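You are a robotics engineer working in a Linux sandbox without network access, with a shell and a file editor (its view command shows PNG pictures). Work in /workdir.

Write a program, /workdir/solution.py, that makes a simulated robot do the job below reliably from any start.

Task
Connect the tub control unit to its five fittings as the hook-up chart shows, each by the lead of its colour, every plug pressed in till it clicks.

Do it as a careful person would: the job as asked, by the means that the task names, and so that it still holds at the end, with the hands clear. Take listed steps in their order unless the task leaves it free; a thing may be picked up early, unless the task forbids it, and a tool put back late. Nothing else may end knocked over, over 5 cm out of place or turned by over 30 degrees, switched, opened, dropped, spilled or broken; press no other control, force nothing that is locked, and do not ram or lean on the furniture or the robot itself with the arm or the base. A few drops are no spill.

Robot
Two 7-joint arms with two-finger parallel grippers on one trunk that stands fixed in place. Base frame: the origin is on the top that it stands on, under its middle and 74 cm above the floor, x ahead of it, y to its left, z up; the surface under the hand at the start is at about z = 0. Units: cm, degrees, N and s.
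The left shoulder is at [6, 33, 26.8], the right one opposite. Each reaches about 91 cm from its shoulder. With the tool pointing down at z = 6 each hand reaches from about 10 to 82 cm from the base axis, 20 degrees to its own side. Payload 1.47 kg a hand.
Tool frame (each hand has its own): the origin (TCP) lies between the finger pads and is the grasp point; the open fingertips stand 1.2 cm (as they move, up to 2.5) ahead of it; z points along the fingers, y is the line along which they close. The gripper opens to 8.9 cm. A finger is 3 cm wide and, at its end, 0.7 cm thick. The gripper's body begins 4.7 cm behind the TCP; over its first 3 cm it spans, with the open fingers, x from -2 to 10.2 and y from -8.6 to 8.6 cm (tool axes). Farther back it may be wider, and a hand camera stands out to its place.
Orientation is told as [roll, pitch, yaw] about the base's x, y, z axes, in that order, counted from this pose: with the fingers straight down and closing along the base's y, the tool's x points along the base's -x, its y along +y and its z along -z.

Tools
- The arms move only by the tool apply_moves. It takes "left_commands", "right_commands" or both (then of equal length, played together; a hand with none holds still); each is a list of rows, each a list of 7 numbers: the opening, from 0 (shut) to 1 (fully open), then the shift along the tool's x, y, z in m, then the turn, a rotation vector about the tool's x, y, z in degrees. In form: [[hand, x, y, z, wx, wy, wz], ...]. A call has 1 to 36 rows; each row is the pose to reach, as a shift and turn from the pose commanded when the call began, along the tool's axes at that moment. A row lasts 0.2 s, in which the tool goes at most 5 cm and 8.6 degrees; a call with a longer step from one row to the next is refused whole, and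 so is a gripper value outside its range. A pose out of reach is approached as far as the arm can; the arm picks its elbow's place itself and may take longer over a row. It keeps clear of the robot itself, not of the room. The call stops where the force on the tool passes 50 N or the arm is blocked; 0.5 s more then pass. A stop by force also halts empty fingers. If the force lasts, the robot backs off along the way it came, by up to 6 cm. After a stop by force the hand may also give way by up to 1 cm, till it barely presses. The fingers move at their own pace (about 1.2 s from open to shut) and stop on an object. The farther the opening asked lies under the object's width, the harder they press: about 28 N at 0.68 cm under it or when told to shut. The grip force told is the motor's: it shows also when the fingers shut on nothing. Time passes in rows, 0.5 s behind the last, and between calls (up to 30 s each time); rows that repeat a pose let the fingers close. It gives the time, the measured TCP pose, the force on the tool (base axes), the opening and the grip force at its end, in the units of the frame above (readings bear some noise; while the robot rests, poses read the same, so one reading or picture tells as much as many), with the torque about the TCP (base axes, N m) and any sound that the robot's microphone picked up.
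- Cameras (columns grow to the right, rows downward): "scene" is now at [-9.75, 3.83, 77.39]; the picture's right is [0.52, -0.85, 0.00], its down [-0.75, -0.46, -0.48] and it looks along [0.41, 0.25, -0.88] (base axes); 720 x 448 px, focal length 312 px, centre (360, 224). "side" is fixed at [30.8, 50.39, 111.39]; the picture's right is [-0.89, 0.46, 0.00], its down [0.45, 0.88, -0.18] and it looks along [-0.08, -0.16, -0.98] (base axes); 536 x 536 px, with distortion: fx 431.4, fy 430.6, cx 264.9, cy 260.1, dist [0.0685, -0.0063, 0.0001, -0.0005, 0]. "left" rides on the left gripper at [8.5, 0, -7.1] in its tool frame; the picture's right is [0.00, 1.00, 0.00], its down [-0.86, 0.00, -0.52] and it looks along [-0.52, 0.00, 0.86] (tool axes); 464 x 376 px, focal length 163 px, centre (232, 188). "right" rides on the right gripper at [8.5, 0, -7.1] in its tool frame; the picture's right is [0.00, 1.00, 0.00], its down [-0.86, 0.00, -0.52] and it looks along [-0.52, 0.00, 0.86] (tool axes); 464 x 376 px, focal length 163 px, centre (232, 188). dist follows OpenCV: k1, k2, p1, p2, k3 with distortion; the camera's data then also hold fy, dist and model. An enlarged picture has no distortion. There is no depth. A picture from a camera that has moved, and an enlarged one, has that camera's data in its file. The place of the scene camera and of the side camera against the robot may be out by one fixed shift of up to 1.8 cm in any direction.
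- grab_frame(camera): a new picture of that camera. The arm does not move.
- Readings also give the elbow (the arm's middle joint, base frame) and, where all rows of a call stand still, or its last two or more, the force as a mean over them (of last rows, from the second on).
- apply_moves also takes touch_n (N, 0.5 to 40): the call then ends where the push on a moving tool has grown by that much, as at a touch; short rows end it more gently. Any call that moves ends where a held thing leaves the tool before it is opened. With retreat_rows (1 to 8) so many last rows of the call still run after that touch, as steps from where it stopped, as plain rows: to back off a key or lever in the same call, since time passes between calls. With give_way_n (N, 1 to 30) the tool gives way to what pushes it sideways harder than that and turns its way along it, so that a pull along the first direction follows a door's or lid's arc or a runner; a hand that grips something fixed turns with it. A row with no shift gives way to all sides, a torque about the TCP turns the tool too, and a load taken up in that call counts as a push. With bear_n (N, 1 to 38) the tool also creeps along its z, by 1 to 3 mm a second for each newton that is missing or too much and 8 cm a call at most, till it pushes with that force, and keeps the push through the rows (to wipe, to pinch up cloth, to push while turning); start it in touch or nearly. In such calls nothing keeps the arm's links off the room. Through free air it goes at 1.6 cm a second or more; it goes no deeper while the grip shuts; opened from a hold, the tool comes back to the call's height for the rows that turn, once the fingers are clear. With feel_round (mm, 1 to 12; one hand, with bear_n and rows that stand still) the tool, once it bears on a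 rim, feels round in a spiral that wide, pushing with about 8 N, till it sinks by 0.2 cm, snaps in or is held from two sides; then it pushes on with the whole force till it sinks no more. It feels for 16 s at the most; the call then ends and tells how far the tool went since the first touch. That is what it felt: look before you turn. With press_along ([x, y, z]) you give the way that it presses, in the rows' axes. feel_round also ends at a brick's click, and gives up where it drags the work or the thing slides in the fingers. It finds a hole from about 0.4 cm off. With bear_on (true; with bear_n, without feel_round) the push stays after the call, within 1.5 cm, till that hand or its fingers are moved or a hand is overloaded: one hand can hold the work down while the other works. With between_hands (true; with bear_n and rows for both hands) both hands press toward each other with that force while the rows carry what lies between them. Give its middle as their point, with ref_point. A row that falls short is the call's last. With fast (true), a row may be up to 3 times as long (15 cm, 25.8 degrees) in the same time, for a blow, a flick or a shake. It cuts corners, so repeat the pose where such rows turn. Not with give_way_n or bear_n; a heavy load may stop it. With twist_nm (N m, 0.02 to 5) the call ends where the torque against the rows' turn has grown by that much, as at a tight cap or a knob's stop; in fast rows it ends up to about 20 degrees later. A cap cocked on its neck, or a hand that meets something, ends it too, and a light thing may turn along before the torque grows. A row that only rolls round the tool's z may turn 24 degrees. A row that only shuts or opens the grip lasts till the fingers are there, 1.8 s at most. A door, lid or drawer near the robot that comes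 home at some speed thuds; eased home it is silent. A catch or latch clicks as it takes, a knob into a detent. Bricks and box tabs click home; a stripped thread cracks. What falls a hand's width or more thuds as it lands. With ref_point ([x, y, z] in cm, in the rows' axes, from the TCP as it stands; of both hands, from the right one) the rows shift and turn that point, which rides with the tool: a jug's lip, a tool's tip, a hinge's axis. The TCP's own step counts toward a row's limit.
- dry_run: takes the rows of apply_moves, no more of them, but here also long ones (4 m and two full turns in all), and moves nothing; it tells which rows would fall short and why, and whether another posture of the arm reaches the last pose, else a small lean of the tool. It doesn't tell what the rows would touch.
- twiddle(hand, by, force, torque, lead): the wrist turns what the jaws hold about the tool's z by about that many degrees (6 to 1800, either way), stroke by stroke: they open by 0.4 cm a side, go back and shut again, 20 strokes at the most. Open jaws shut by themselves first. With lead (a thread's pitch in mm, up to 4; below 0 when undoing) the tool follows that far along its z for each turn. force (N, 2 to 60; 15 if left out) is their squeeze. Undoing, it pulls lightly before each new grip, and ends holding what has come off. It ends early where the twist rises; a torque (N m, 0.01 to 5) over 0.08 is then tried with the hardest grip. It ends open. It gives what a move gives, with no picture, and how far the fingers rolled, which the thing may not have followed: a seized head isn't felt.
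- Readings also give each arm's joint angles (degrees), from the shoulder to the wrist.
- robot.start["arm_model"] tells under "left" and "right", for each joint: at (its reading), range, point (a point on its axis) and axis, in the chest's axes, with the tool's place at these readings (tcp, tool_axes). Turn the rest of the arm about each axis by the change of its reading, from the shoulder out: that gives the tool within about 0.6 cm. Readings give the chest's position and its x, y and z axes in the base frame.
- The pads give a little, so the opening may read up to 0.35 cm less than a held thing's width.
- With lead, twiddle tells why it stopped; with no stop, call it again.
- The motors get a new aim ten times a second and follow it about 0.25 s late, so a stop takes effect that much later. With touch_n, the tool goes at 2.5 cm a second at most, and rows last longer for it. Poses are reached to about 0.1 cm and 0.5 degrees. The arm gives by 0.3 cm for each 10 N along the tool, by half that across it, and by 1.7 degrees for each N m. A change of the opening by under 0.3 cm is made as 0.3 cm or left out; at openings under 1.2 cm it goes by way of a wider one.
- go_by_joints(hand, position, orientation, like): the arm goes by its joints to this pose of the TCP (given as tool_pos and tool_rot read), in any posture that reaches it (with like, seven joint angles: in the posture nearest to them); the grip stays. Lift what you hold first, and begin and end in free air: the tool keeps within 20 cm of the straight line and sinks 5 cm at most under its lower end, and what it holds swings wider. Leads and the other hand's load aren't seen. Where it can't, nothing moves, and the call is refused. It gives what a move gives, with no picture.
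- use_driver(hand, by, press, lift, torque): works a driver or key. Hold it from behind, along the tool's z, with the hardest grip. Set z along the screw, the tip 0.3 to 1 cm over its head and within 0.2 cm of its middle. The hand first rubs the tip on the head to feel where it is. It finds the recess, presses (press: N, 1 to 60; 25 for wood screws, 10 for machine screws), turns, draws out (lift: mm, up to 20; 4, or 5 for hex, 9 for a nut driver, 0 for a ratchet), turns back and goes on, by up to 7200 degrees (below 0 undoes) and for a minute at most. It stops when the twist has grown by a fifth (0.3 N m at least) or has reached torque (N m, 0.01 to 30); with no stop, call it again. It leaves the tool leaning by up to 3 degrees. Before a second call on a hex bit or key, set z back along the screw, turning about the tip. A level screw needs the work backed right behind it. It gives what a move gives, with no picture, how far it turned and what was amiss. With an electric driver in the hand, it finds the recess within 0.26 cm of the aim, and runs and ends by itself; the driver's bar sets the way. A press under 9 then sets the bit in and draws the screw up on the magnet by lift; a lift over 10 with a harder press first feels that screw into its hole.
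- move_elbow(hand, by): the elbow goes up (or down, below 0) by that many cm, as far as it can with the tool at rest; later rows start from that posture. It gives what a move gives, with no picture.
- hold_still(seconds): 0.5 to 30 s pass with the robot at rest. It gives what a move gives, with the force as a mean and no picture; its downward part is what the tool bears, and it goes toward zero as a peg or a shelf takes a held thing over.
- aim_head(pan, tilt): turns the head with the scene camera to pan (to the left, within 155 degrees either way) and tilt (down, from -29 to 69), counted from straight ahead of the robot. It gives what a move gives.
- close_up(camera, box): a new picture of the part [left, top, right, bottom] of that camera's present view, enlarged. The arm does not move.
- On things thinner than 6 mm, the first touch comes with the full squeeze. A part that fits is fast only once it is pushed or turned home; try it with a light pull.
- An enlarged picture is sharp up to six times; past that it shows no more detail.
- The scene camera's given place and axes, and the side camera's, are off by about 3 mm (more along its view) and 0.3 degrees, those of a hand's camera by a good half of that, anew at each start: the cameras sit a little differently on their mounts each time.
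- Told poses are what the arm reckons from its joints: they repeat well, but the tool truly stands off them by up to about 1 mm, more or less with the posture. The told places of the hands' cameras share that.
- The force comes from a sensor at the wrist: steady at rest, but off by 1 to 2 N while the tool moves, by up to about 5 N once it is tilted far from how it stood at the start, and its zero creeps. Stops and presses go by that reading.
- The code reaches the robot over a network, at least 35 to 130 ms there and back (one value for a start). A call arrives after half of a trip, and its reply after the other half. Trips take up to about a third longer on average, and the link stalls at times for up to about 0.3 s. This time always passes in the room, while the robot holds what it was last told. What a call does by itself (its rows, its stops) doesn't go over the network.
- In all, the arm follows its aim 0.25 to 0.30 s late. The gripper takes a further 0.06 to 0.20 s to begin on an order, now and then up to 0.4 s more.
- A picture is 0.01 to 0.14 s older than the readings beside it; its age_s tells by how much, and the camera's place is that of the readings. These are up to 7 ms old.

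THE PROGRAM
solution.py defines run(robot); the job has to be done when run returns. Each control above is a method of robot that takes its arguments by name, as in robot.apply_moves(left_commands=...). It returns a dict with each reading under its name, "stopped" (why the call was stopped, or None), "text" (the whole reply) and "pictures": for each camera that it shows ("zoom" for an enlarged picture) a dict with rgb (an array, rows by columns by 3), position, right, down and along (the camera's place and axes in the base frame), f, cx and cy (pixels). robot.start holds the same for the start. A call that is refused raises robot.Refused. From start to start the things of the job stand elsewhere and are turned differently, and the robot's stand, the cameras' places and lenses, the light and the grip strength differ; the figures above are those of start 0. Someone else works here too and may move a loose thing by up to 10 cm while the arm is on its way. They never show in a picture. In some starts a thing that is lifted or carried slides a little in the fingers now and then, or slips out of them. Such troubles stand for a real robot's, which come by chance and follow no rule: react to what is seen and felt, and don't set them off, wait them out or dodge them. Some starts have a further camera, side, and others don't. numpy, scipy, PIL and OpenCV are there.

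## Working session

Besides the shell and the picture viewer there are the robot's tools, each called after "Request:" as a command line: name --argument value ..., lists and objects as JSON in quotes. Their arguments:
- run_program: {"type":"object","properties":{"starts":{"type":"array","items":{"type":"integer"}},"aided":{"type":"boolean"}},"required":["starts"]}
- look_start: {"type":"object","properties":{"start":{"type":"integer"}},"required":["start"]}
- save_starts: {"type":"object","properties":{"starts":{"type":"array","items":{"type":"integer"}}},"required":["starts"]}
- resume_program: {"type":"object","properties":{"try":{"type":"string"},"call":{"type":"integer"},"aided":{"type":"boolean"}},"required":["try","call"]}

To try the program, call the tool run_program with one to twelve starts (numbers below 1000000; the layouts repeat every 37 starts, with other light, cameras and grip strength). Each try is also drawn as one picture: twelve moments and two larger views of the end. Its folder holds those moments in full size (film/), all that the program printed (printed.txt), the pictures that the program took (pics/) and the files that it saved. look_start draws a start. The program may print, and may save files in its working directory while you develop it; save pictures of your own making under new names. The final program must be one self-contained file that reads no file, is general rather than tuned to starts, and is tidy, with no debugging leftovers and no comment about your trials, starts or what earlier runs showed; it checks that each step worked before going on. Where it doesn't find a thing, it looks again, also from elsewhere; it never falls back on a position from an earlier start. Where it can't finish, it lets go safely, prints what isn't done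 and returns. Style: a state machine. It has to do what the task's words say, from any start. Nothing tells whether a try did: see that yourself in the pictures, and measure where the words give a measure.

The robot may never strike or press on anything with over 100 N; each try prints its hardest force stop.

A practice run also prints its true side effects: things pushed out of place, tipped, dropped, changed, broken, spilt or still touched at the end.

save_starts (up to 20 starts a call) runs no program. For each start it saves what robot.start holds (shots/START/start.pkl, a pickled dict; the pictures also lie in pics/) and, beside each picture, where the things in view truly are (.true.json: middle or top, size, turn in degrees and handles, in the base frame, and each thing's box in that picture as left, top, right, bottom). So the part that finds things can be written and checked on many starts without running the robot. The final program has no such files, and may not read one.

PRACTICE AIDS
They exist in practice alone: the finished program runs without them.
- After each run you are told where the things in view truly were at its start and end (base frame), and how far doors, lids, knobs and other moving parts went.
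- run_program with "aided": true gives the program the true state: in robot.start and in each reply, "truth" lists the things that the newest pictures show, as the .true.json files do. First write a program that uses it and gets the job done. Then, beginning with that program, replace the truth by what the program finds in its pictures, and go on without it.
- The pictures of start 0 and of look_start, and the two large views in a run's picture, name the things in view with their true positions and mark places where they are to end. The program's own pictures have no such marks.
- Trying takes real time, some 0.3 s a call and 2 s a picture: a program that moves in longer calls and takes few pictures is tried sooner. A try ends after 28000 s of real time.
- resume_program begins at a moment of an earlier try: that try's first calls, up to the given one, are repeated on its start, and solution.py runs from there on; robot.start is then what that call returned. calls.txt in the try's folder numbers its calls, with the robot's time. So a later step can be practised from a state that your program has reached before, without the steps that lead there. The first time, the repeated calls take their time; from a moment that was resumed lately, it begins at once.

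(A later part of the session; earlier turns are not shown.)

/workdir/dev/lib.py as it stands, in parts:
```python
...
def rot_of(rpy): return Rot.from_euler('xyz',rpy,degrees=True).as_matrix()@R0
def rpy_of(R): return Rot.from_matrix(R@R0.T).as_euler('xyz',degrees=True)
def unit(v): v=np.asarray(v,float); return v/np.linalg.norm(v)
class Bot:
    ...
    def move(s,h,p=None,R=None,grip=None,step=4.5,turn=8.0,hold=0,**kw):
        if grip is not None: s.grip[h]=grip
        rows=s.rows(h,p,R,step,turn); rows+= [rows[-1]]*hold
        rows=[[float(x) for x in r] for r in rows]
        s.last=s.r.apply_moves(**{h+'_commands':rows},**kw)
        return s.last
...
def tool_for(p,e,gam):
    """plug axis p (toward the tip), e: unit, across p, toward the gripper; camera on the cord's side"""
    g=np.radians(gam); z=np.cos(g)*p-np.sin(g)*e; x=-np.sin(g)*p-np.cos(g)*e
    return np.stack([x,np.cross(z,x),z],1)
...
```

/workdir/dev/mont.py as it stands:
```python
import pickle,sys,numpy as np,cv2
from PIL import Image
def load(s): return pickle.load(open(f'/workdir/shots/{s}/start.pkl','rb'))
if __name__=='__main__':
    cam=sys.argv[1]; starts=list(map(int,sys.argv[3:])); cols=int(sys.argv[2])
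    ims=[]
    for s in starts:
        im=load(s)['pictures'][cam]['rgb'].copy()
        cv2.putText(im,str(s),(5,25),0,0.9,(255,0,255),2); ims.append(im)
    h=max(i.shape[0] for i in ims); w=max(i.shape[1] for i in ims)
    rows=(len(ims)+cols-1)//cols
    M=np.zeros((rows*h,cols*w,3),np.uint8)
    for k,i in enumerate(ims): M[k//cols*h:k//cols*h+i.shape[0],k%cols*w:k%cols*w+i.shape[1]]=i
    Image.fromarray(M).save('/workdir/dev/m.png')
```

View /workdir/dev/m.png

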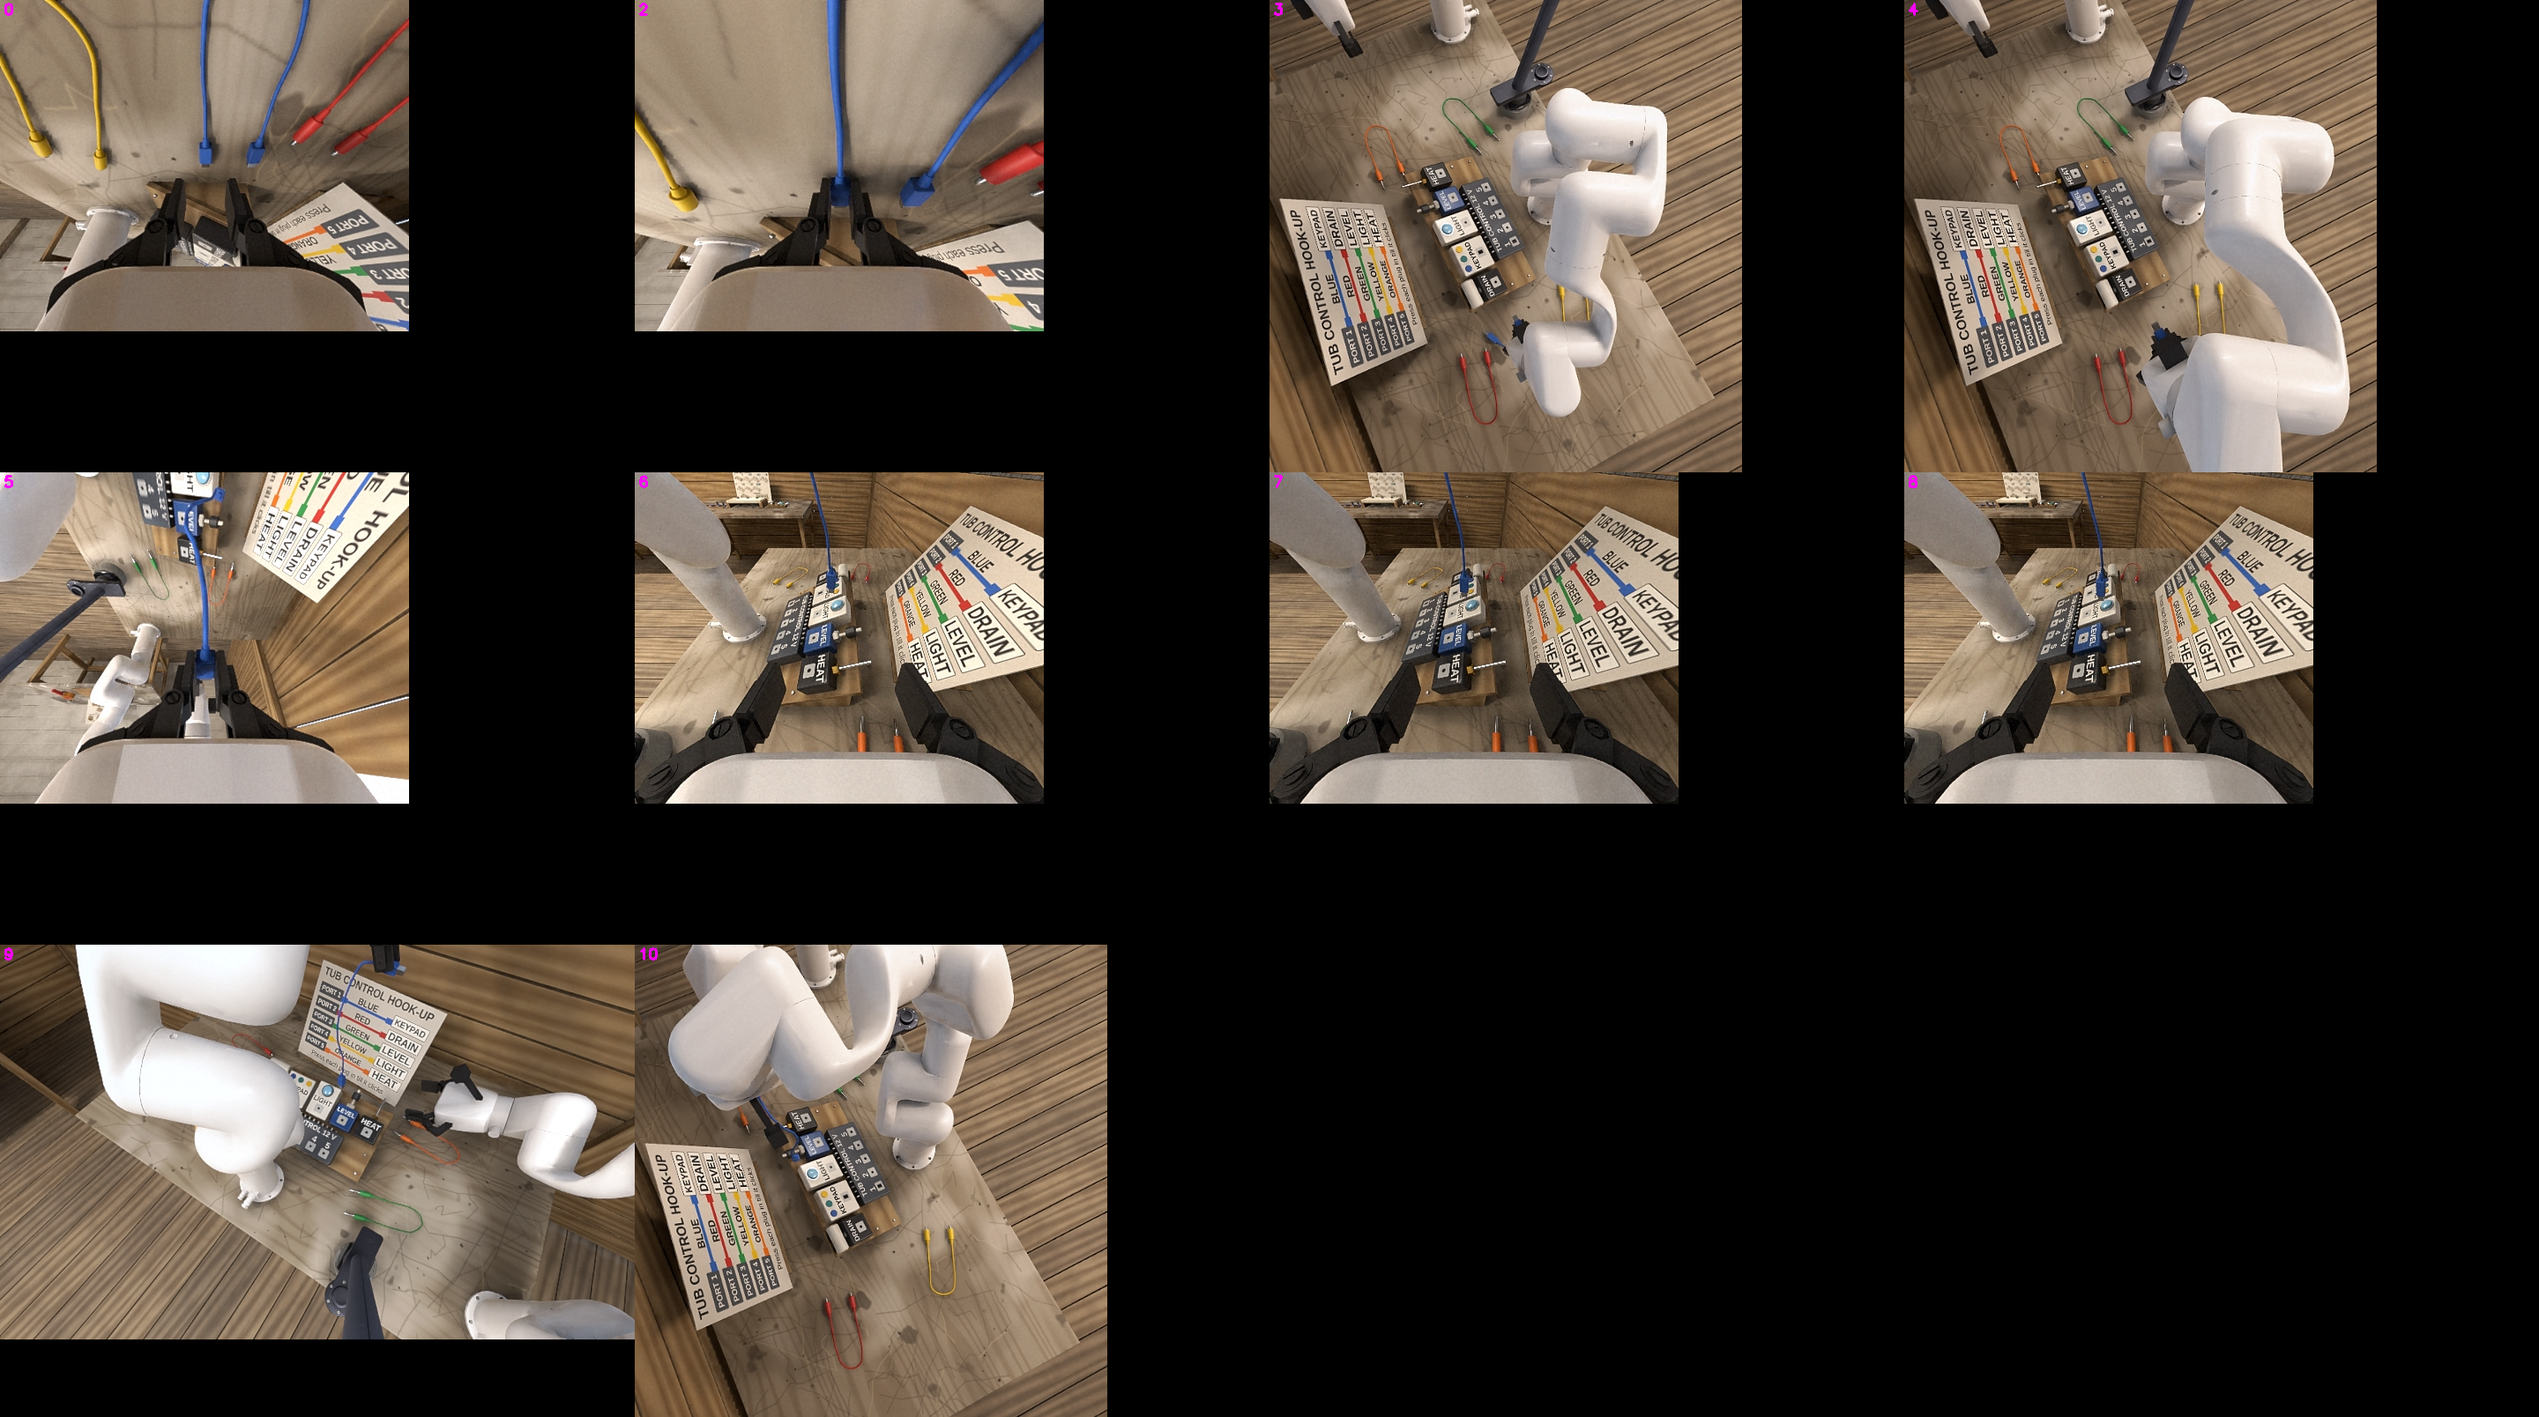

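```bash
cd /workdir; cat >> dev/lib.py <<'E'

def orient(z,x):
    z=unit(z); x=np.asarray(x,float); x=unit(x-(x@z)*z); return np.stack([x,np.cross(z,x),z],1)
CAM=np.array([8.5,0,-7.1])
def view(cam,target,side):
    R=orient(np.asarray(target,float)-cam,side); return np.asarray(cam,float)-R@CAM,R
class Kin:
    def __init__(s,m):
        s.at=np.array(m['at']); s.rng=np.array(m['range']); s.P=np.array(m['point'])+[0,0,26.8]
        s.A=np.array([unit(a) for a in m['axis']]); s.tcp=np.array(m['tcp'])+[0,0,26.8]; s.T=np.array(m['tool_axes']).T
        U,_,V=np.linalg.svd(s.T); s.T=U@V
    def fk(s,q):
        R=np.eye(3);t=np.zeros(3);P=[];A=[]
        Rs=Rot.from_rotvec(s.A*np.radians(q-s.at)[:,None]).as_matrix()
        for i in range(7):
            P.append(R@s.P[i]+t);A.append(R@s.A[i])
            t=t+R@(s.P[i]-Rs[i]@s.P[i]);R=R@Rs[i]
        return R@s.tcp+t,R@s.T,np.array(P),np.array(A)
    def ik(s,p,R,q0,pref=None,it=100):
        q=np.array(q0,float); pref=q.copy() if pref is None else np.array(pref,float)
        for k in range(it):
            a,B,P,A=s.fk(q)
            e=np.r_[p-a,20*Rot.from_matrix(R@B.T).as_rotvec()]
            J=np.r_[np.cross(A,a-P).T,20*A.T]
            Ji=J.T@np.linalg.inv(J@J.T+0.5*np.eye(6))
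            dq=np.degrees(Ji@e)+(0.2 if k<it*.7 else 0)*(np.eye(7)-Ji@J)@(pref-q)
            dq*=min(1,15/np.abs(dq).max())
            q=np.clip(q+dq,s.rng[:,0]+2,s.rng[:,1]-2)
        return q,np.linalg.norm(e)
def board_axes(yaw):
    Z=Rot.from_euler('z',yaw,degrees=True).as_matrix(); s,c=np.sin(np.radians(25)),np.cos(np.radians(25))
    return Z@[0,-1,0],Z@[c,0,s],Z@[-s,0,c]
UV={'1':(-8.8,0),'2':(-4.4,0),'3':(0,0),'4':(4.4,0),'5':(8.8,0),'DRAIN':(-16.7,10.8),'KEYPAD':(-7.8,10.8),'LIGHT':(1.2,10.8),'LEVEL':(9,10.8),'HEAT':(16.7,10.8)}
def path(b,h,way,step=4.5,turn=8.0,hold=0):
    for k,(p,R) in enumerate(way):
        b.move(h,p,R,step=step,turn=turn,hold=hold if k==len(way)-1 else 0)
    return b.last
def yawR(a): return rot_of([0,0,a])
E
python3 - <<'E'
import sys; sys.path.insert(0,'dev')
from lib import *
np.set_printoptions(suppress=True,precision=1,linewidth=150)
d=pickle.load(open('shots/0/start.pkl','rb'))
K={h:Kin(d['arm_model'][h]) for h in ('left','right')}
u,v,n=board_axes(0); O=np.array([20.5,30,5.4])
for name,(a,bb) in UV.items():
    S=O+a*u+bb*v
    h='right' if bb==0 else 'left'
    for ang in ((0,25) if h=='right' else (110,125,150,180)):
        e=np.cos(np.radians(ang))*u+np.sin(np.radians(ang))*v
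        R=tool_for(-n,e,70); p=S+2.6*n+2.2*e
        q0=[70,20,0,100,0,0,0] if h=='right' else [-20,-10,0,110,0,90,-120]
        q,err=K[h].ik(p,R,q0)
        print(name,h,ang,q,round(err,2),K[h].fk(q)[2][[3,5]].ravel())
for h,cam,t,side,q0 in (('right',[27,10,40],[25,30,8],[0,1,0],[50,0,0,100,0,60,-30]),('right',[24,2,26],[25,28,8],[0,1,1],[50,0,0,100,0,30,-30]),
   ('left',[27,48,40],[25,30,8],[0,-1,0],[-50,0,0,100,0,90,-120]),('left',[38,42,34],[25,30,8],[-1,-1,0],[-20,0,0,100,0,90,-120])):
    p,R=view(cam,t,side); q,err=K[h].ik(p,R,q0); print(h,p,rpy_of(R),q,round(err,2))
E
```

```text
1 right 0 [ 81.4  56.9  -5.1 105.6  -4.7 -54.6 -20.4] 0.0 [10.5 -6.  38.4 16.3 11.   8.2]
1 right 25 [ 57.6  56.7   6.7  90.1 -65.9 -36.9   5.7] 0.0 [20.1 -9.6 38.5 30.2 13.8 14.3]
2 right 0 [ 80.2  53.1  -4.7 115.7  -5.6 -61.  -21.3] 0.0 [11.  -6.9 40.2 16.1  6.6  8.2]
2 right 25 [ 56.5  50.9   5.4 103.5 -59.4 -42.1  -3.4] 0.0 [ 20.  -11.   41.2  29.2   8.8  13.8]
3 right 0 [ 78.7  50.1  -4.5 124.9  -6.7 -67.2 -22.2] 0.0 [11.5 -7.7 41.6 16.   2.2  8.2]
3 right 25 [ 56.   46.3   3.  114.4 -56.4 -47.5  -8.9] 0.0 [ 19.6 -12.3  43.3  28.6   4.2  13.6]
4 right 0 [ 77.1  48.   -4.5 133.2  -8.2 -73.5 -23.1] 0.0 [12.  -8.5 42.5 15.9 -2.2  8.2]
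4 right 25 [ 55.1  42.5   0.8 123.8 -55.3 -52.5 -13.4] 0.0 [ 19.5 -13.5  44.9  28.   -0.4  13.4]
5 right 0 [ 75.3  46.7  -4.8 140.8 -10.  -79.8 -24.1] 0.0 [12.8 -9.  43.1 15.8 -6.6  8.2]
5 right 25 [ 53.7  39.4  -1.3 132.2 -55.6 -57.2 -17.5] 0.0 [ 19.5 -14.8  46.1  27.5  -5.   13.3]
DRAIN left 110 [ -79.6   22.1   54.7  120.7  -12.8   94.4 -173. ] 2.56 [12.7 45.9 52.8 42.  54.5 35.5]
DRAIN left 125 [ -86.7   26.4   54.4  118.9   -6.7   95.1 -173. ] 1.54 [11.2 48.5 51.7 39.3 60.1 34.2]
DRAIN left 150 [ -94.    28.4   48.1  120.1    6.5   93.9 -173. ] 1.17 [ 8.7 50.3 50.9 32.5 66.7 31.1]
DRAIN left 180 [-101.9   27.9   39.2  127.4   23.4   91.  -173. ] 1.6 [ 5.7 50.6 50.8 22.3 69.5 26.3]
KEYPAD left 110 [ -43.3    8.3   25.7  129.2    3.6   89.7 -173. ] 3.57 [14.  37.5 55.1 42.2 45.2 35.5]
KEYPAD left 125 [ -52.4    9.5   26.2  130.    10.8   90.  -173. ] 3.73 [13.6 39.1 54.9 39.8 50.5 34.4]
KEYPAD left 150 [ -65.9   11.1   25.5  134.2   22.8   89.7 -173. ] 4.09 [12.3 41.5 54.6 33.4 57.2 31.5]
KEYPAD left 180 [ -78.3   12.4   21.1  143.1   36.8   89.  -173. ] 4.91 [10.1 43.5 54.4 23.5 60.6 26.8]
LIGHT left 110 [ -19.3    4.4   13.3  133.6   13.8   87.1 -173. ] 1.52 [13.3 34.3 55.6 41.9 36.9 35.4]
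LIGHT left 125 [ -23.6    3.2    8.8  137.2   22.    86.4 -173. ] 2.32 [12.6 35.  55.8 39.5 41.9 34.3]
LIGHT left 150 [ -29.3    1.8    0.1  145.2   35.1   85.6 -173. ] 3.78 [11.4 36.  55.9 33.3 48.3 31.4]
LIGHT left 180 [ -37.8    1.6   -8.5  157.    49.2   85.7 -173. ] 5.81 [10.3 37.3 56.  23.8 51.6 26.9]
LEVEL left 110 [  -9.     4.1   14.1  134.4   21.6   84.3 -170.5] 0.0 [13.3 32.9 55.7 41.7 30.  35.2]
LEVEL left 125 [ -12.     1.     9.   140.4   30.8   82.2 -173. ] 0.23 [11.7 33.4 56.  39.1 34.8 34.1]
LEVEL left 150 [ -12.8   -3.5   -3.4  152.    45.5   79.8 -173. ] 2.21 [ 9.3 34.1 56.4 32.9 40.8 31.2]
LEVEL left 180 [ -11.4   -7.1  -20.4  167.2   61.6   78.2 -173. ] 4.95 [ 6.9 35.  56.5 23.5 43.8 26.8]
HEAT left 110 [  -4.1    6.5   20.2  132.3   27.9   80.6 -163.2] 0.0 [14.3 31.8 55.4 41.6 23.2 34.9]
HEAT left 125 [  -6.     1.5   15.1  140.5   39.1   77.3 -167.5] 0.0 [11.9 32.2 56.  38.8 27.8 33.8]
HEAT left 150 [  -6.7   -5.8    5.8  155.    58.    73.8 -173. ] 0.81 [ 8.3 32.7 56.5 32.5 33.4 31. ]
HEAT left 180 [  -7.6  -12.    -2.6  172.8   82.4   72.9 -173. ] 4.62 [ 5.  33.1 56.6 23.4 36.1 26.8]
right [26.3  6.5 29.5] [ -4.2  31.9 -92.2] [ 61.5 -23.9  -5.5 139.   26.7  42.4 -49.3] 0.0
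right [24.3  3.  15. ] [  2.3  55.3 -89.4] [127.  -41.1 -85.2 172.8  -8.5 -24.9 -51.2] 0.0
left [26.4 51.9 29.7] [ 4.1 29.2 92. ] [ -48.1  -18.1   -6.4  123.8   12.4  100.  -143.4] 0.0
left [39.9 44.4 23.4] [ 1.9 34.2 46.1] [ -24.7    5.7   -0.7  109.6    9.8   97.7 -161.5] 0.0
```

```bash
cd /workdir; cat > dev/scan.py <<'E'
import sys; sys.path.insert(0,'dev')
from lib import *
np.set_printoptions(suppress=True,precision=0,linewidth=170)
d=pickle.load(open('shots/0/start.pkl','rb'))
K={h:Kin(d['arm_model'][h]) for h in ('left','right')}
K['left'].rng[6]=[-400,400]
u,v,n=board_axes(0); O=np.array([20.5,30,5.4])
for name in ('DRAIN','KEYPAD','LIGHT','LEVEL','HEAT'):
    a,bb=UV[name]; S=O+a*u+bb*v
    for ang in (45,70,90,120,150,180):
        e=np.cos(np.radians(ang))*u+np.sin(np.radians(ang))*v
        R=tool_for(-n,e,70); p=S+2.6*n+2.2*e
        out=[]
        for q3 in (-60,-30,0,30,60):
            k=K['left']; old=k.rng.copy(); k.rng[2]=[q3-2.01,q3+2.01]
            az=np.degrees(np.arctan2(*(p-25*R[:,2]-[6,33,0])[1::-1]))
            q,err=k.ik(p,R,[-az-q3,0,q3,120,0,90,180],it=150); k.rng=old
            out.append('%4.0f/%4.0f'%(q[6],q[1]) if err<0.3 else '    -    ')
        print(name.ljust(7),str(ang).rjust(3),' | '.join(out))
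E
python3 dev/scan.py
```

```text
DRAIN    45  176/  -3 |  175/  -2 |  175/  -1 |  174/  -2 |  173/  -3
DRAIN    70  165/   8 |  168/   5 |  170/   4 |  172/   5 |  175/   9
DRAIN    90  156/  17 |  164/  10 |  168/   9 |  171/  10 |  179/  17
DRAIN   120  149/  28 |  161/  18 |  167/  15 |  174/  18 |  185/  28
DRAIN   150  148/  36 |  161/  23 |  169/  20 |  177/  23 |  191/  36
DRAIN   180  151/  41 |  163/  26 |  171/  22 |  179/  25 |  196/  41
KEYPAD   45  178/   4 |  180/   2 |  181/   2 |  182/   3 |  184/   5
KEYPAD   70  172/   8 |  176/   5 |  178/   4 |  179/   5 |  183/   8
KEYPAD   90  168/  11 |  173/   7 |  176/   6 |  178/   7 |  183/  12
KEYPAD  120  163/  16 |  170/  10 |  173/   8 |  177/   9 |  184/  16
KEYPAD  150  160/  20 |  168/  12 |  172/  10 |  176/  12 |  184/  19
KEYPAD  180  158/  24 |  166/  14 |  170/  12 |  174/  13 |  183/  23
LIGHT    45  176/  17 |  183/  10 |  187/   9 |  191/  10 |  198/  17
LIGHT    70  176/  14 |  182/   8 |  185/   7 |  189/   8 |  195/  14
LIGHT    90  176/  11 |  181/   7 |  184/   6 |  186/   7 |  192/  11
LIGHT   120  176/   7 |  179/   4 |  181/   4 |  182/   4 |  185/   7
LIGHT   150  174/   4 |  175/   2 |  176/   2 |  177/   2 |  178/   3
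LIGHT   180  169/   3 |  170/   2 |  170/   2 |  171/   2 |  172/   3
LEVEL    45  172/  30 |  185/  18 |  191/  16 |  198/  19 |  209/  30
LEVEL    70  177/  23 |  187/  14 |  192/  12 |  197/  14 |  207/  23
LEVEL    90  181/  16 |  187/   9 |  191/   8 |  195/   9 |  201/  16
LEVEL   120  185/   4 |  186/   2 |  187/   2 |  188/   2 |  189/   4
LEVEL   150  184/  -7 |  182/  -4 |  181/  -3 |  179/  -4 |  177/  -7
LEVEL   180  177/ -13 |  173/  -8 |  172/  -6 |  170/  -7 |  168/ -12
HEAT     45  170/  42 |  185/  28 |  195/  25 |  205/  28 |  219/  42
HEAT     70  178/  33 |  190/  21 |  198/  19 |  205/  21 |  218/  33
HEAT     90  184/  24 |  192/  14 |  198/  13 |  203/  14 |  212/  23
HEAT    120  190/   6 |  192/   3 |  193/   3 |  194/   3 |  197/   6
HEAT    150  190/ -12 |  187/  -7 |  185/  -6 |  184/  -7 |  181/ -11
HEAT    180  177/ -23 |  175/ -14 |  174/ -12 |  173/ -14 |  172/ -23
```

```bash
cd /workdir; cat > dev/core.py <<'E'
import cv2
import numpy as np
from scipy.optimize import least_squares
from scipy.spatial.transform import Rotation

# ---------------------------------------------------------------- the parts (cm, degrees)

SLOPE = 25.0            # of the board
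PORT_HEIGHT = 5.4       # of the row of ports over the table
# Sockets on the board's face: to the right of port 3, and up the slope from it.
SOCKETS = {1: (-8.8, 0), 2: (-4.4, 0), 3: (0, 0), 4: (4.4, 0), 5: (8.8, 0),
           'DRAIN': (-16.7, 10.8), 'KEYPAD': (-7.8, 10.8), 'LIGHT': (1.2, 10.8),
           'LEVEL': (9.0, 10.8), 'HEAT': (16.7, 10.8)}
PIN = {'blue': 1.3, 'red': 1.0, 'yellow': 1.0, 'green': 3.0, 'orange': 3.0}
BODY, BOOT, RADIUS = 3.0, 1.2, 0.75

UP = np.array([0.0, 0.0, 1.0])
TOOL_DOWN = np.diag([-1.0, 1.0, -1.0])
LENS = np.array([8.5, 0.0, -7.1])
FULL_OPENING = 8.88
HANDS = ('left', 'right')


# ---------------------------------------------------------------- geometry

def unit(v):
    v = np.asarray(v, float)
    return v / np.linalg.norm(v)


def across(v, axis):
    return unit(v - (np.asarray(v, float) @ axis) * axis)


def turn(axis, degrees):
    return Rotation.from_rotvec(unit(axis) * degrees, degrees=True).as_matrix()


def heading(degrees):
    return np.array([np.cos(np.radians(degrees)), np.sin(np.radians(degrees)), 0.0])


def bearing(v):
    return np.degrees(np.arctan2(v[1], v[0]))


def angle(a, b):
    return np.degrees(np.arccos(np.clip(unit(a) @ unit(b), -1, 1)))


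def wrap(degrees, period=360.0):
    return (degrees + period / 2) % period - period / 2


def frame(z, x):
    z = unit(z)
    x = across(x, z)
    return np.stack([x, np.cross(z, x), z], 1)


class Pose:
    """A place p and axes R (as columns)."""

    def __init__(self, p, R):
        self.p, self.R = np.array(p, float), np.array(R, float)

    def __mul__(self, other):
        return Pose(self.at(other.p), self.R @ other.R)

    def at(self, local):
        return self.p + np.asarray(local, float) @ self.R.T

    def local(self, point):
        return (np.asarray(point, float) - self.p) @ self.R

    def inverse(self):
        return Pose(-self.R.T @ self.p, self.R.T)

    def shifted(self, by):
        return Pose(self.p + by, self.R)

    def nudged(self, change):
        return self * Pose(change[:3], Rotation.from_rotvec(change[3:], degrees=True).as_matrix())

    x = property(lambda self: self.R[:, 0])
    y = property(lambda self: self.R[:, 1])
    z = property(lambda self: self.R[:, 2])


def upright(place, camera_bearing):
    """Tool pose with the fingers straight down and the camera on the given side."""
    return Pose(place, frame(-UP, heading(camera_bearing)))


def viewpoint(lens, target, camera_side):
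    """Tool pose that shows the target in the free part of the hand camera's picture."""
    R = frame(np.asarray(target, float) - lens, camera_side)
    return Pose(np.asarray(lens, float) - R @ LENS, R)


def board_pose(x, y, z, yaw):
    """Origin in port 3; x along the row of ports, y up the slope, z out of the face."""
    normal = UP * np.cos(np.radians(SLOPE)) - heading(yaw) * np.sin(np.radians(SLOPE))
    return Pose([x, y, z], frame(normal, heading(yaw - 90)))


def socket_points(board):
    return board.at([[*place, 0.0] for place in SOCKETS.values()])


class Picture:
    def __init__(self, data, mount=None):
        self.rgb = data['rgb']
        self.f, self.centre = data['f'], np.array([data['cx'], data['cy']]) - 0.5
        self.told = Pose(data['position'], frame(data['along'], data['right']))
        self.pose = self.told if mount is None else self.told.nudged(mount)
        self.size = np.array(self.rgb.shape[1::-1])

    def project(self, points):
        q = self.pose.local(points)
        return self.centre + self.f * q[..., :2] / np.maximum(q[..., 2:], 0.1)

    def depth(self, point):
        return self.pose.local(point)[..., 2]

    def ray(self, pixel):
        return unit(self.pose.R @ np.append((np.asarray(pixel) - self.centre) / self.f, 1.0))

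    def shows(self, points, margin=0):
        uv = self.project(points)
        return ((uv >= margin) & (uv <= self.size - 1 - margin)).all(-1)

    def sample(self, image, points):
        """Values of an image of this picture's size at a grid of points in space."""
        uv = self.project(points).astype(np.float32)
        return cv2.remap(image, uv[..., 0], uv[..., 1], cv2.INTER_LINEAR)

    def gray(self):
        return cv2.cvtColor(self.rgb, cv2.COLOR_RGB2GRAY).astype(np.float32)


def grid(pose, half_width, half_height, step):
    """Points of a patch of a pose's x-y plane, laid out as a picture."""
    a = np.arange(-round(half_width / step), round(half_width / step) + 1) * step
    b = np.arange(-round(half_height / step), round(half_height / step) + 1) * step
    return pose.p + a[None, :, None] * pose.x + b[:, None, None] * pose.y


# ---------------------------------------------------------------- seeing the board

def search_board(picture):
    """The board's pose from the pattern of its ten sockets, or None."""
    gray = cv2.GaussianBlur(picture.gray(), (0, 0), 0.8)
    radius = 1.0 * picture.f / (picture.pose.p[2] - 7.0)
    ring = [cv2.warpAffine(gray, np.float32([[1, 0, dx], [0, 1, dy]]), gray.shape[::-1])
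            for dx, dy, _ in radius * np.array([heading(a) for a in range(0, 360, 30)])]
    darkest = np.min(ring, 0)
    spots = cv2.dilate(np.clip((darkest - gray) / (darkest + 20), 0, 0.25), np.ones((3, 3), np.uint8))
    floor = grid(Pose([22, 30, 0], np.eye(3)), 14, 18, 0.2)
    best = (0.0, None)
    for yaw in np.arange(-35, 35.1, 1.0):
        score = sum(picture.sample(spots, floor + point)
                    for point in socket_points(board_pose(0, 0, PORT_HEIGHT, yaw)))
        if score.max() > best[0]:
            x, y, _ = floor[score >= score.max()].mean(0)
            best = (score.max(), (x, y, PORT_HEIGHT, yaw))
    return best[1] if best[0] > 1.4 else None


def hole_pixel(picture, socket):
    """Pixel of the middle of the dark hole near a socket's expected pose, or None."""
    step = 0.04
    points = grid(socket, 1.8, 1.8, step)
    if not picture.shows(points[[0, 0, -1, -1], [0, -1, 0, -1]]).all():
        return None
    patch = cv2.GaussianBlur(picture.sample(picture.gray(), points), (0, 0), 1.0)
    middle = len(patch) // 2
    rows, columns = np.indices(patch.shape)
    rough = cv2.GaussianBlur(patch, (0, 0), 5.0) - cv2.GaussianBlur(patch, (0, 0), 16.0)
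    rough[np.hypot(rows - middle, columns - middle) > 0.75 / step] = np.inf
    seed = np.unravel_index(rough.argmin(), rough.shape)
    off = np.hypot(rows - seed[0], columns - seed[1]) * step
    dark, light = np.median(patch[off < 0.15]), np.percentile(patch[(off > 0.6) & (off < 1.0)], 65)
    labels = cv2.connectedComponents((patch < (dark + light) / 2).astype(np.uint8))[1]
    hole = labels == labels[seed]
    if light - dark < 25 or not labels[seed] or not 0.2 < hole.sum() * step ** 2 < 1.8:
        return None
    centre = points[hole].mean(0)
    if np.linalg.norm(points[hole] - centre, axis=1).max() > 1.05:
        return None
    return picture.project(centre)


def fit_board(guess, sightings):
    """Fits the board's pose and both hand cameras' mounting errors to the holes seen.

    A sighting is (hand, picture, index of the socket, pixel). Gives the board's figures,
    the mounts and the miss of each sighting in cm.
    """
    def misses(state):
        points = socket_points(board_pose(*state[:4]))
        mounts = dict(zip(HANDS, state[4:].reshape(2, 6)))
        out = []
        for hand, picture, index, pixel in sightings:
            q = picture.told.nudged(mounts[hand]).local(points[index])
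            out.append(q[:2] - (pixel - picture.centre) / picture.f * q[2])
        return np.array(out)

    def residuals(state):
        miss = misses(state).ravel() / 0.04
        return np.concatenate([miss / (1 + (miss / 3) ** 2) ** 0.25, state[4:] / 0.25,
                               [(state[2] - PORT_HEIGHT) / 0.5]])

    state = least_squares(residuals, np.append(guess, np.zeros(12))).x
    return state[:4], dict(zip(HANDS, state[4:].reshape(2, 6))), np.linalg.norm(misses(state), axis=1)


# ---------------------------------------------------------------- the robot

class Body:
    """The robot's controls in terms of poses in the base frame."""

    def __init__(self, robot):
        self.robot, self.state = robot, robot.start
        self.grip = {hand: 1.0 for hand in HANDS}
        self.mount = {hand: np.zeros(6) for hand in HANDS}
        self.lens = {hand: robot.start['pictures'][hand] for hand in HANDS}

    def pose(self, hand):
        turned = Rotation.from_euler('xyz', self.state[hand + '_tool_rot'], degrees=True)
        return Pose(self.state[hand + '_tool_pos'], turned.as_matrix() @ TOOL_DOWN)

    def joints(self, hand):
        return np.array(self.state[hand + '_joint angles'])

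    def force(self, hand):
        return np.array(self.state.get(hand + '_mean force', self.state[hand + '_wrist_force']))

    def opening(self, hand):
        return self.state[hand + '_gripper_width']

    def rest(self, seconds):
        self.state = self.robot.hold_still(seconds=seconds)

    def rows(self, hand, start, poses):
        return [[self.grip[hand], *map(float, start.local(pose.p) / 100),
                 *map(float, Rotation.from_matrix(start.R.T @ pose.R).as_rotvec(degrees=True))]
                for pose in poses]

    def follow(self, ways, step=4.0, swing=7.5, settle=2, **options):
        """Takes each hand through its list of poses, all in step. False if it was stopped."""
        track = {hand: [self.pose(hand)] for hand in ways}
        for goals in zip(*ways.values()):
            legs = {hand: (track[hand][-1], goal) for hand, goal in zip(ways, goals)}
            turns = {hand: Rotation.from_matrix(a.R.T @ b.R).as_rotvec() for hand, (a, b) in legs.items()}
            count = int(np.ceil(max(max(np.linalg.norm(b.p - a.p) / step,
                                        np.degrees(np.linalg.norm(turns[hand])) / swing, 0.5)
                                    for hand, (a, b) in legs.items())))
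            for hand, (a, b) in legs.items():
                track[hand] += [Pose(a.p + (b.p - a.p) * part,
                                     a.R @ Rotation.from_rotvec(turns[hand] * part).as_matrix())
                                for part in np.arange(1, count + 1) / count]
        for poses in track.values():
            poses += poses[-1:] * settle
        length, per_call = len(track[next(iter(ways))]), min(36, int(165 / swing))
        for first in range(0, length - 1, per_call):
            commands = {hand + '_commands': self.rows(hand, poses[first], poses[first + 1:first + 1 + per_call])
                        for hand, poses in track.items()}
            self.state = self.robot.apply_moves(**commands, **options)
            if self.state['stopped']:
                return False
        return True

    def move(self, hand, *poses, **options):
        return self.follow({hand: poses}, **options)

    def set_opening(self, hand, cm):
        self.grip[hand] = float(np.clip(cm / FULL_OPENING, 0, 1))
        self.state = self.robot.apply_moves(**{hand + '_commands': [[self.grip[hand]] + [0.0] * 6] * 2})

    def look(self, hand):
        return Picture(self.robot.grab_frame(camera=hand)['pictures'][hand], self.mount[hand])

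    def look_at(self, hand, points, margin=6):
        """An enlarged picture of the part of a hand camera's view that holds these points."""
        lens = self.lens[hand]
        size = np.array(lens['rgb'].shape[1::-1], float)
        view = Picture(lens, self.mount[hand])
        mounted = Pose(self.robot.start[hand + '_tool_pos'], Rotation.from_euler(
            'xyz', self.robot.start[hand + '_tool_rot'], degrees=True).as_matrix() @ TOOL_DOWN).inverse()
        view.pose = self.pose(hand) * mounted * view.pose
        uv = view.project(np.reshape(points, (-1, 3)))
        low, high = np.clip(uv.min(0) - margin, 0, size), np.clip(uv.max(0) + margin, 0, size)
        span = size * np.clip(((high - low) / size).max(), 1 / 6, 1)
        corner = np.clip((low + high - span) / 2, 0, size - span)
        box = [float(v) for v in (*corner, *(corner + span))]
        return Picture(self.robot.close_up(camera=hand, box=box)['pictures']['zoom'], self.mount[hand])
E
cat > dev/dbg.py <<'E'
import pickle,numpy as np
np.set_printoptions(suppress=True,precision=2,linewidth=170)
def show(b,h,tag=''):
    L=b.state
    print(tag,h[0],'t',L['t'],'p',L[h+'_tool_pos'],'r',L[h+'_tool_rot'],'F',L.get(h+'_mean force',L[h+'_wrist_force']),'w',L[h+'_gripper_width'],'q',[round(x) for x in L[h+'_joint angles']],'stop',L['stopped'])
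def extra(rep):
    return [l for l in rep['text'].split('\n') if not l.startswith(('t:','left_','right_','chest','head pan','left joints','right joints'))]
def save(name,obj): pickle.dump(obj,open(name+'.pkl','wb'))
E
cat > solution.py <<'E'
import sys
sys.path.insert(0,'/workdir/dev')
from core import *
from dbg import *
def run(robot):
    b=Body(robot); D={}
    b.follow({'left':[upright([30,62,36],90)],'right':[upright([30,18,35],180)]})
    D['leftleads']=b.look('left')
    pic=b.look('right'); D['first']=pic
    g=search_board(pic); print('guess',g)
    if g is None: save('D',D); return
    S=[]; D['views']=[]
    def take(hand):
        nonlocal g
        B=board_pose(*g); P=socket_points(B)
        for group in ([0,1,2,5,6],[3,4,7,8,9]):
            p=b.look_at(hand,P[group],12); D['views'].append((hand,p))
            for i in group:
                uv=hole_pixel(p,Pose(P[i],B.R))
                if uv is not None: S.append((hand,p,i,uv))
        if len(S)>=4: g,m,e=fit_board(g,S); return m,e
    take('right')
    mid=board_pose(*g).at([0,5.4,0])
    for off,side in (([2,-19,32],[0,1,0]),([0,-29,20],[0,1,1])):
        b.move('right',viewpoint(mid+off,mid,side),settle=3); take('right')
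    b.move('right',upright([30,-12,36],90)); D['rightleads']=b.look('right')
    for off,side in (([4,18,32],[0,1,0]),([12,8,30],[1,0,0]),([8,-12,30],[1,-1,0])):
        b.move('left',viewpoint(mid+off,mid,side),settle=3); m,e=take('left')
        if side==[0,1,0]: D['chart']=b.look('left')
    print('RES',g,len(S),'rms %.3f max %.3f'%(np.sqrt((e**2).mean()),e.max()),m['left'],m['right'])
    D['g']=g;D['m']=m;D['S']=S
    save('D',D)
E
```

```text
(no output)
```

Request:
run_program --starts '[0]'

```text
start 0: the program ran to its end; ended at 24 s after 23 calls; force stops 0; side effects: none; picture: runs/006_start0/film.png
truly, at the start (base frame, cm): red lead middle [47.4, 72.2, 0.3]; red plug middle [41.7, 63.5, 0.7], turned 166.0 degrees; red plug middle [48.2, 61.8, 0.7], turned 166.0 degrees; blue lead middle [33.0, 69.2, 0.3]; blue plug middle [30.0, 59.0, 0.8], turned -178.0 degrees; blue plug middle [36.8, 59.3, 0.8], turned -178.0 degrees; yellow lead middle [15.7, 67.5, 0.3]; yellow plug middle [8.6, 59.8, 0.7], turned 156.0 degrees; yellow plug middle [14.8, 57.1, 0.7], turned 156.0 degrees; green lead middle [16.9, -4.7, 0.3]; green plug middle [10.9, 5.1, 0.8], turned 14.0 degrees; green plug middle [17.5, 6.8, 0.8], turned 14.0 degrees; orange lead middle [42.8, -7.1, 0.3]; orange plug middle [40.3, 4.0, 0.8], turned -4.0 degrees; orange plug middle [47.1, 3.5, 0.8], turned -4.0 degrees; hook-up chart middle [60.0, 30.8, 13.4], turned -97.0 degrees
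truly, at the end (base frame, cm): red lead middle [47.4, 72.2, 0.3]; red plug middle [41.7, 63.5, 0.7], turned 166.0 degrees; red plug middle [48.2, 61.8, 0.7], turned 166.0 degrees; blue lead middle [33.0, 69.2, 0.3]; blue plug middle [30.0, 59.0, 0.8], turned -178.0 degrees; blue plug middle [36.8, 59.3, 0.8], turned -178.0 degrees; yellow lead middle [15.7, 67.5, 0.3]; yellow plug middle [8.6, 59.8, 0.7], turned 156.0 degrees; yellow plug middle [14.8, 57.1, 0.7], turned 156.0 degrees; green lead middle [16.9, -4.7, 0.3]; green plug middle [10.9, 5.1, 0.8], turned 14.0 degrees; green plug middle [17.5, 6.8, 0.8], turned 14.0 degrees; orange lead middle [42.8, -7.1, 0.3]; orange plug middle [40.3, 4.0, 0.8], turned -4.0 degrees; orange plug middle [47.1, 3.5, 0.8], turned -4.0 degrees; hook-up chart middle [60.0, 30.8, 13.4], turned -97.0 degrees
guess (np.float64(20.299999999999997), np.float64(30.200000000000003), 5.4, np.float64(0.0))
RES [20.57 29.97  5.38 -0.1 ] 48 rms 0.018 max 0.075 [ 0.04  0.14 -0.41  0.19 -0.16  0.  ] [-0.05  0.19  0.23  0.07 -0.21  0.11]
```

```bash
cd /workdir; cat > dev/boards.py <<'E'
import sys; sys.path.insert(0,'dev')
from core import *
from dbg import *
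from mont import load
def sb(picture):
    gray = cv2.GaussianBlur(picture.gray(), (0, 0), 0.8)
    radius = 1.0 * picture.f / picture.depth([25,30,7])
    ring = [cv2.warpAffine(gray, np.float32([[1, 0, dx], [0, 1, dy]]), gray.shape[::-1])
            for dx, dy, _ in radius * np.array([heading(a) for a in range(0, 360, 30)])]
    darkest = np.min(ring, 0)
    spots = cv2.dilate(np.clip((darkest - gray) / (darkest + 20), 0, 0.25), np.ones((3, 3), np.uint8))
    floor = grid(Pose([22, 30, 0], np.eye(3)), 14, 18, 0.2)
    best = (0.0, None)
    for yaw in np.arange(-25, 25.1, 1.0):
        score = sum(picture.sample(spots, floor + point) for point in socket_points(board_pose(0, 0, PORT_HEIGHT, yaw)))
        if score.max() > best[0]:
            x, y, _ = floor[score >= score.max()].mean(0)
            best = (round(float(score.max()),2), np.array((x, y, yaw)).round(1).tolist())
    return best
for s in range(37):
    P=load(s)['pictures']
    r=sorted([(*sb(Picture(P[c])),c) for c in P],key=lambda t:-t[0])
    print(s,r[0],r[1])
E
python3 dev/boards.py
```

```text
0 (2.5, [20.7, 28.5, 0.0], 'side') (2.44, [20.5, 30.5, 0.0], 'left')
1 (2.02, [20.3, 29.3, 0.0], 'side') (1.63, [20.7, 29.5, 1.0], 'scene')
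2 (2.5, [20.7, 30.3, 0.0], 'left') (2.25, [20.4, 30.1, -1.0], 'right')
3 (2.5, [20.7, 29.8, 0.0], 'right') (2.43, [20.7, 30.1, 0.0], 'left')
4 (2.5, [21.0, 29.7, 0.0], 'left') (2.25, [20.1, 30.3, 0.0], 'right')
5 (2.0, [22.2, 30.2, 0.0], 'scene') (1.9, [21.4, 30.2, 0.0], 'side')
6 (2.35, [19.7, 29.6, 0.0], 'side') (2.28, [20.2, 30.7, 0.0], 'left')
7 (2.5, [20.4, 30.0, 0.0], 'left') (1.51, [21.0, 29.2, 0.0], 'scene')
8 (2.41, [21.0, 29.6, 0.0], 'left') (2.25, [21.0, 29.8, -1.0], 'right')
9 (2.5, [20.6, 30.0, -1.0], 'left') (2.25, [20.3, 30.1, 0.0], 'right')
10 (2.33, [20.6, 29.4, 0.0], 'side') (2.25, [20.6, 30.0, -1.0], 'right')
11 (2.5, [21.4, 29.2, 0.0], 'side') (2.25, [20.4, 30.4, -1.0], 'right')
12 (2.5, [20.4, 30.2, -1.0], 'left') (2.5, [20.1, 30.3, 0.0], 'side')
13 (2.25, [20.8, 30.2, -1.0], 'left') (2.0, [20.4, 30.0, -1.0], 'right')
14 (2.0, [20.6, 30.0, -1.0], 'scene') (2.0, [20.6, 30.2, -1.0], 'right')
15 (2.33, [20.8, 29.8, 0.0], 'left') (2.28, [20.7, 30.1, 0.0], 'right')
16 (2.5, [20.7, 30.3, 0.0], 'left') (2.0, [19.9, 30.1, 0.0], 'scene')
17 (1.83, [21.0, 30.0, -1.0], 'scene') (1.82, [20.8, 30.2, 0.0], 'left')
18 (2.23, [20.6, 30.7, 0.0], 'side') (1.97, [21.1, 31.2, 0.0], 'scene')
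19 (2.5, [20.8, 29.8, 0.0], 'left') (2.25, [20.4, 29.8, -1.0], 'right')
20 (2.38, [21.0, 29.6, 0.0], 'side') (2.32, [20.9, 29.7, 0.0], 'left')
21 (2.5, [20.5, 30.0, 0.0], 'right') (2.5, [21.4, 30.0, 0.0], 'side')
22 (2.25, [20.7, 30.0, 0.0], 'right') (2.25, [20.7, 30.4, 0.0], 'left')
23 (2.5, [21.0, 29.4, -1.0], 'left') (2.0, [20.4, 30.0, -2.0], 'scene')
24 (2.5, [20.7, 29.8, 0.0], 'left') (1.86, [20.7, 30.2, -1.0], 'scene')
25 (2.34, [20.5, 30.1, 0.0], 'right') (2.25, [20.2, 30.5, -1.0], 'side')
26 (2.3, [19.9, 30.0, 0.0], 'side') (2.25, [20.6, 29.9, -1.0], 'right')
27 (2.5, [20.5, 30.6, 0.0], 'side') (2.0, [20.6, 29.9, 0.0], 'left')
28 (2.5, [20.4, 29.8, 0.0], 'right') (1.9, [20.8, 29.8, 0.0], 'left')
29 (2.12, [20.6, 29.9, 0.0], 'left') (2.0, [21.7, 30.5, -1.0], 'scene')
30 (2.41, [20.6, 30.0, 0.0], 'left') (2.0, [20.7, 29.9, 0.0], 'right')
31 (2.5, [20.6, 30.3, -1.0], 'left') (1.75, [20.8, 30.2, 0.0], 'right')
32 (2.25, [20.6, 30.2, 0.0], 'left') (2.0, [21.4, 31.1, -1.0], 'scene')
33 (2.25, [20.2, 29.9, -1.0], 'left') (2.0, [21.2, 29.8, 0.0], 'side')
34 (2.5, [20.5, 30.1, 0.0], 'right') (2.34, [21.0, 29.0, -1.0], 'side')
35 (2.35, [20.5, 30.0, 0.0], 'left') (2.25, [20.6, 30.4, -1.0], 'right')
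36 (2.08, [20.4, 30.6, 0.0], 'left') (1.97, [21.7, 30.1, -1.0], 'scene')
```

```bash
cd /workdir; cat > dev/col.py <<'E'
import sys; sys.path.insert(0,'dev')
from core import *
from dbg import *
from mont import load
import json
out={c:[] for c in PIN}; bg={'table':[], 'board':[], 'wall':[], 'white':[]}
def hsv(px): 
    return cv2.cvtColor(np.float32(px).reshape(1,1,3)/255,cv2.COLOR_RGB2HSV)[0,0]
for s in range(37):
    P=load(s)['pictures']
    for cam in ('left','right'):
        pic=Picture(P[cam]); T=json.load(open(f'shots/{s}/pics/000_{cam}.true.json'))['things']
        H=cv2.cvtColor(np.float32(pic.rgb)/255,cv2.COLOR_RGB2HSV)
        for t in T:
            if t['name'].endswith('plug'):
                c=t['name'].split()[0]; p=heading(t['yaw']+90); L=PIN[c]+4.2
                m=np.array(t['centre'])+p*(L/2-PIN[c]-1.5); u,v=np.round(pic.project(m)).astype(int)
                if 3<u<460 and 3<v<200:
                    w=H[v-2:v+3,u-2:u+3].reshape(-1,3); out[c].append(w[np.argsort(-w[:,1]*w[:,2])[2]])
        for k,pt in (('table',[25,70,0]),('table',[30,-15,0]),('board',[21,13,2.5]),('board',[21,46,2.5]),('wall',[85,0,10])):
            u,v=np.round(pic.project(pt)).astype(int)
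            if 3<u<460 and 3<v<(200 if k!='wall' else 300): bg[k].append(hsv(np.median(pic.rgb[v-2:v+3,u-2:u+3].reshape(-1,3),0)))
        bg['white'].append(hsv(np.median(pic.rgb[335:370,150:310].reshape(-1,3),0)))
for k,v in {**out,**bg}.items():
    v=np.array(v)
    if not len(v): continue
    v[:,0]=np.where(v[:,0]>300,v[:,0]-360,v[:,0])
    print(k.ljust(7),len(v),'H',np.percentile(v[:,0],[0,5,50,95,100]).round(0),'S',np.percentile(v[:,1],[0,5,50,95,100]),'V',np.percentile(v[:,2],[0,5,50,95,100]))
E
python3 dev/col.py
```

```text
blue    66 H [  7.  22. 220. 223. 262.] S [0.04 0.09 0.62 0.67 0.7 ] V [0.07 0.23 0.52 0.73 0.83]
red     71 H [ 1.  2.  4. 18. 33.] S [0.12 0.33 0.71 0.78 0.81] V [0.35 0.44 0.59 0.8  0.88]
yellow  68 H [41. 41. 44. 48. 50.] S [0.68 0.7  0.76 0.82 0.86] V [0.58 0.73 0.92 1.   1.  ]
green   53 H [108. 113. 125. 133. 133.] S [0.16 0.4  0.49 0.55 0.57] V [0.38 0.44 0.55 0.67 0.69]
orange  100 H [ 18.  19.  21.  31. 210.] S [0.02 0.48 0.76 0.83 0.9 ] V [0.23 0.61 0.87 0.98 1.  ]
table   72 H [15. 23. 31. 36. 38.] S [0.15 0.19 0.29 0.51 0.51] V [0.39 0.4  0.55 0.72 0.8 ]
board   101 H [27. 28. 31. 35. 38.] S [0.3  0.37 0.47 0.53 0.55] V [0.43 0.51 0.6  0.69 0.76]
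wall    54 H [ 0. 13. 30. 36. 44.] S [0.03 0.07 0.28 0.6  0.65] V [0.05 0.1  0.4  0.81 0.93]
white   74 H [12. 18. 27. 34. 43.] S [0.04 0.07 0.15 0.22 0.24] V [0.62 0.65 0.83 0.97 1.  ]
```

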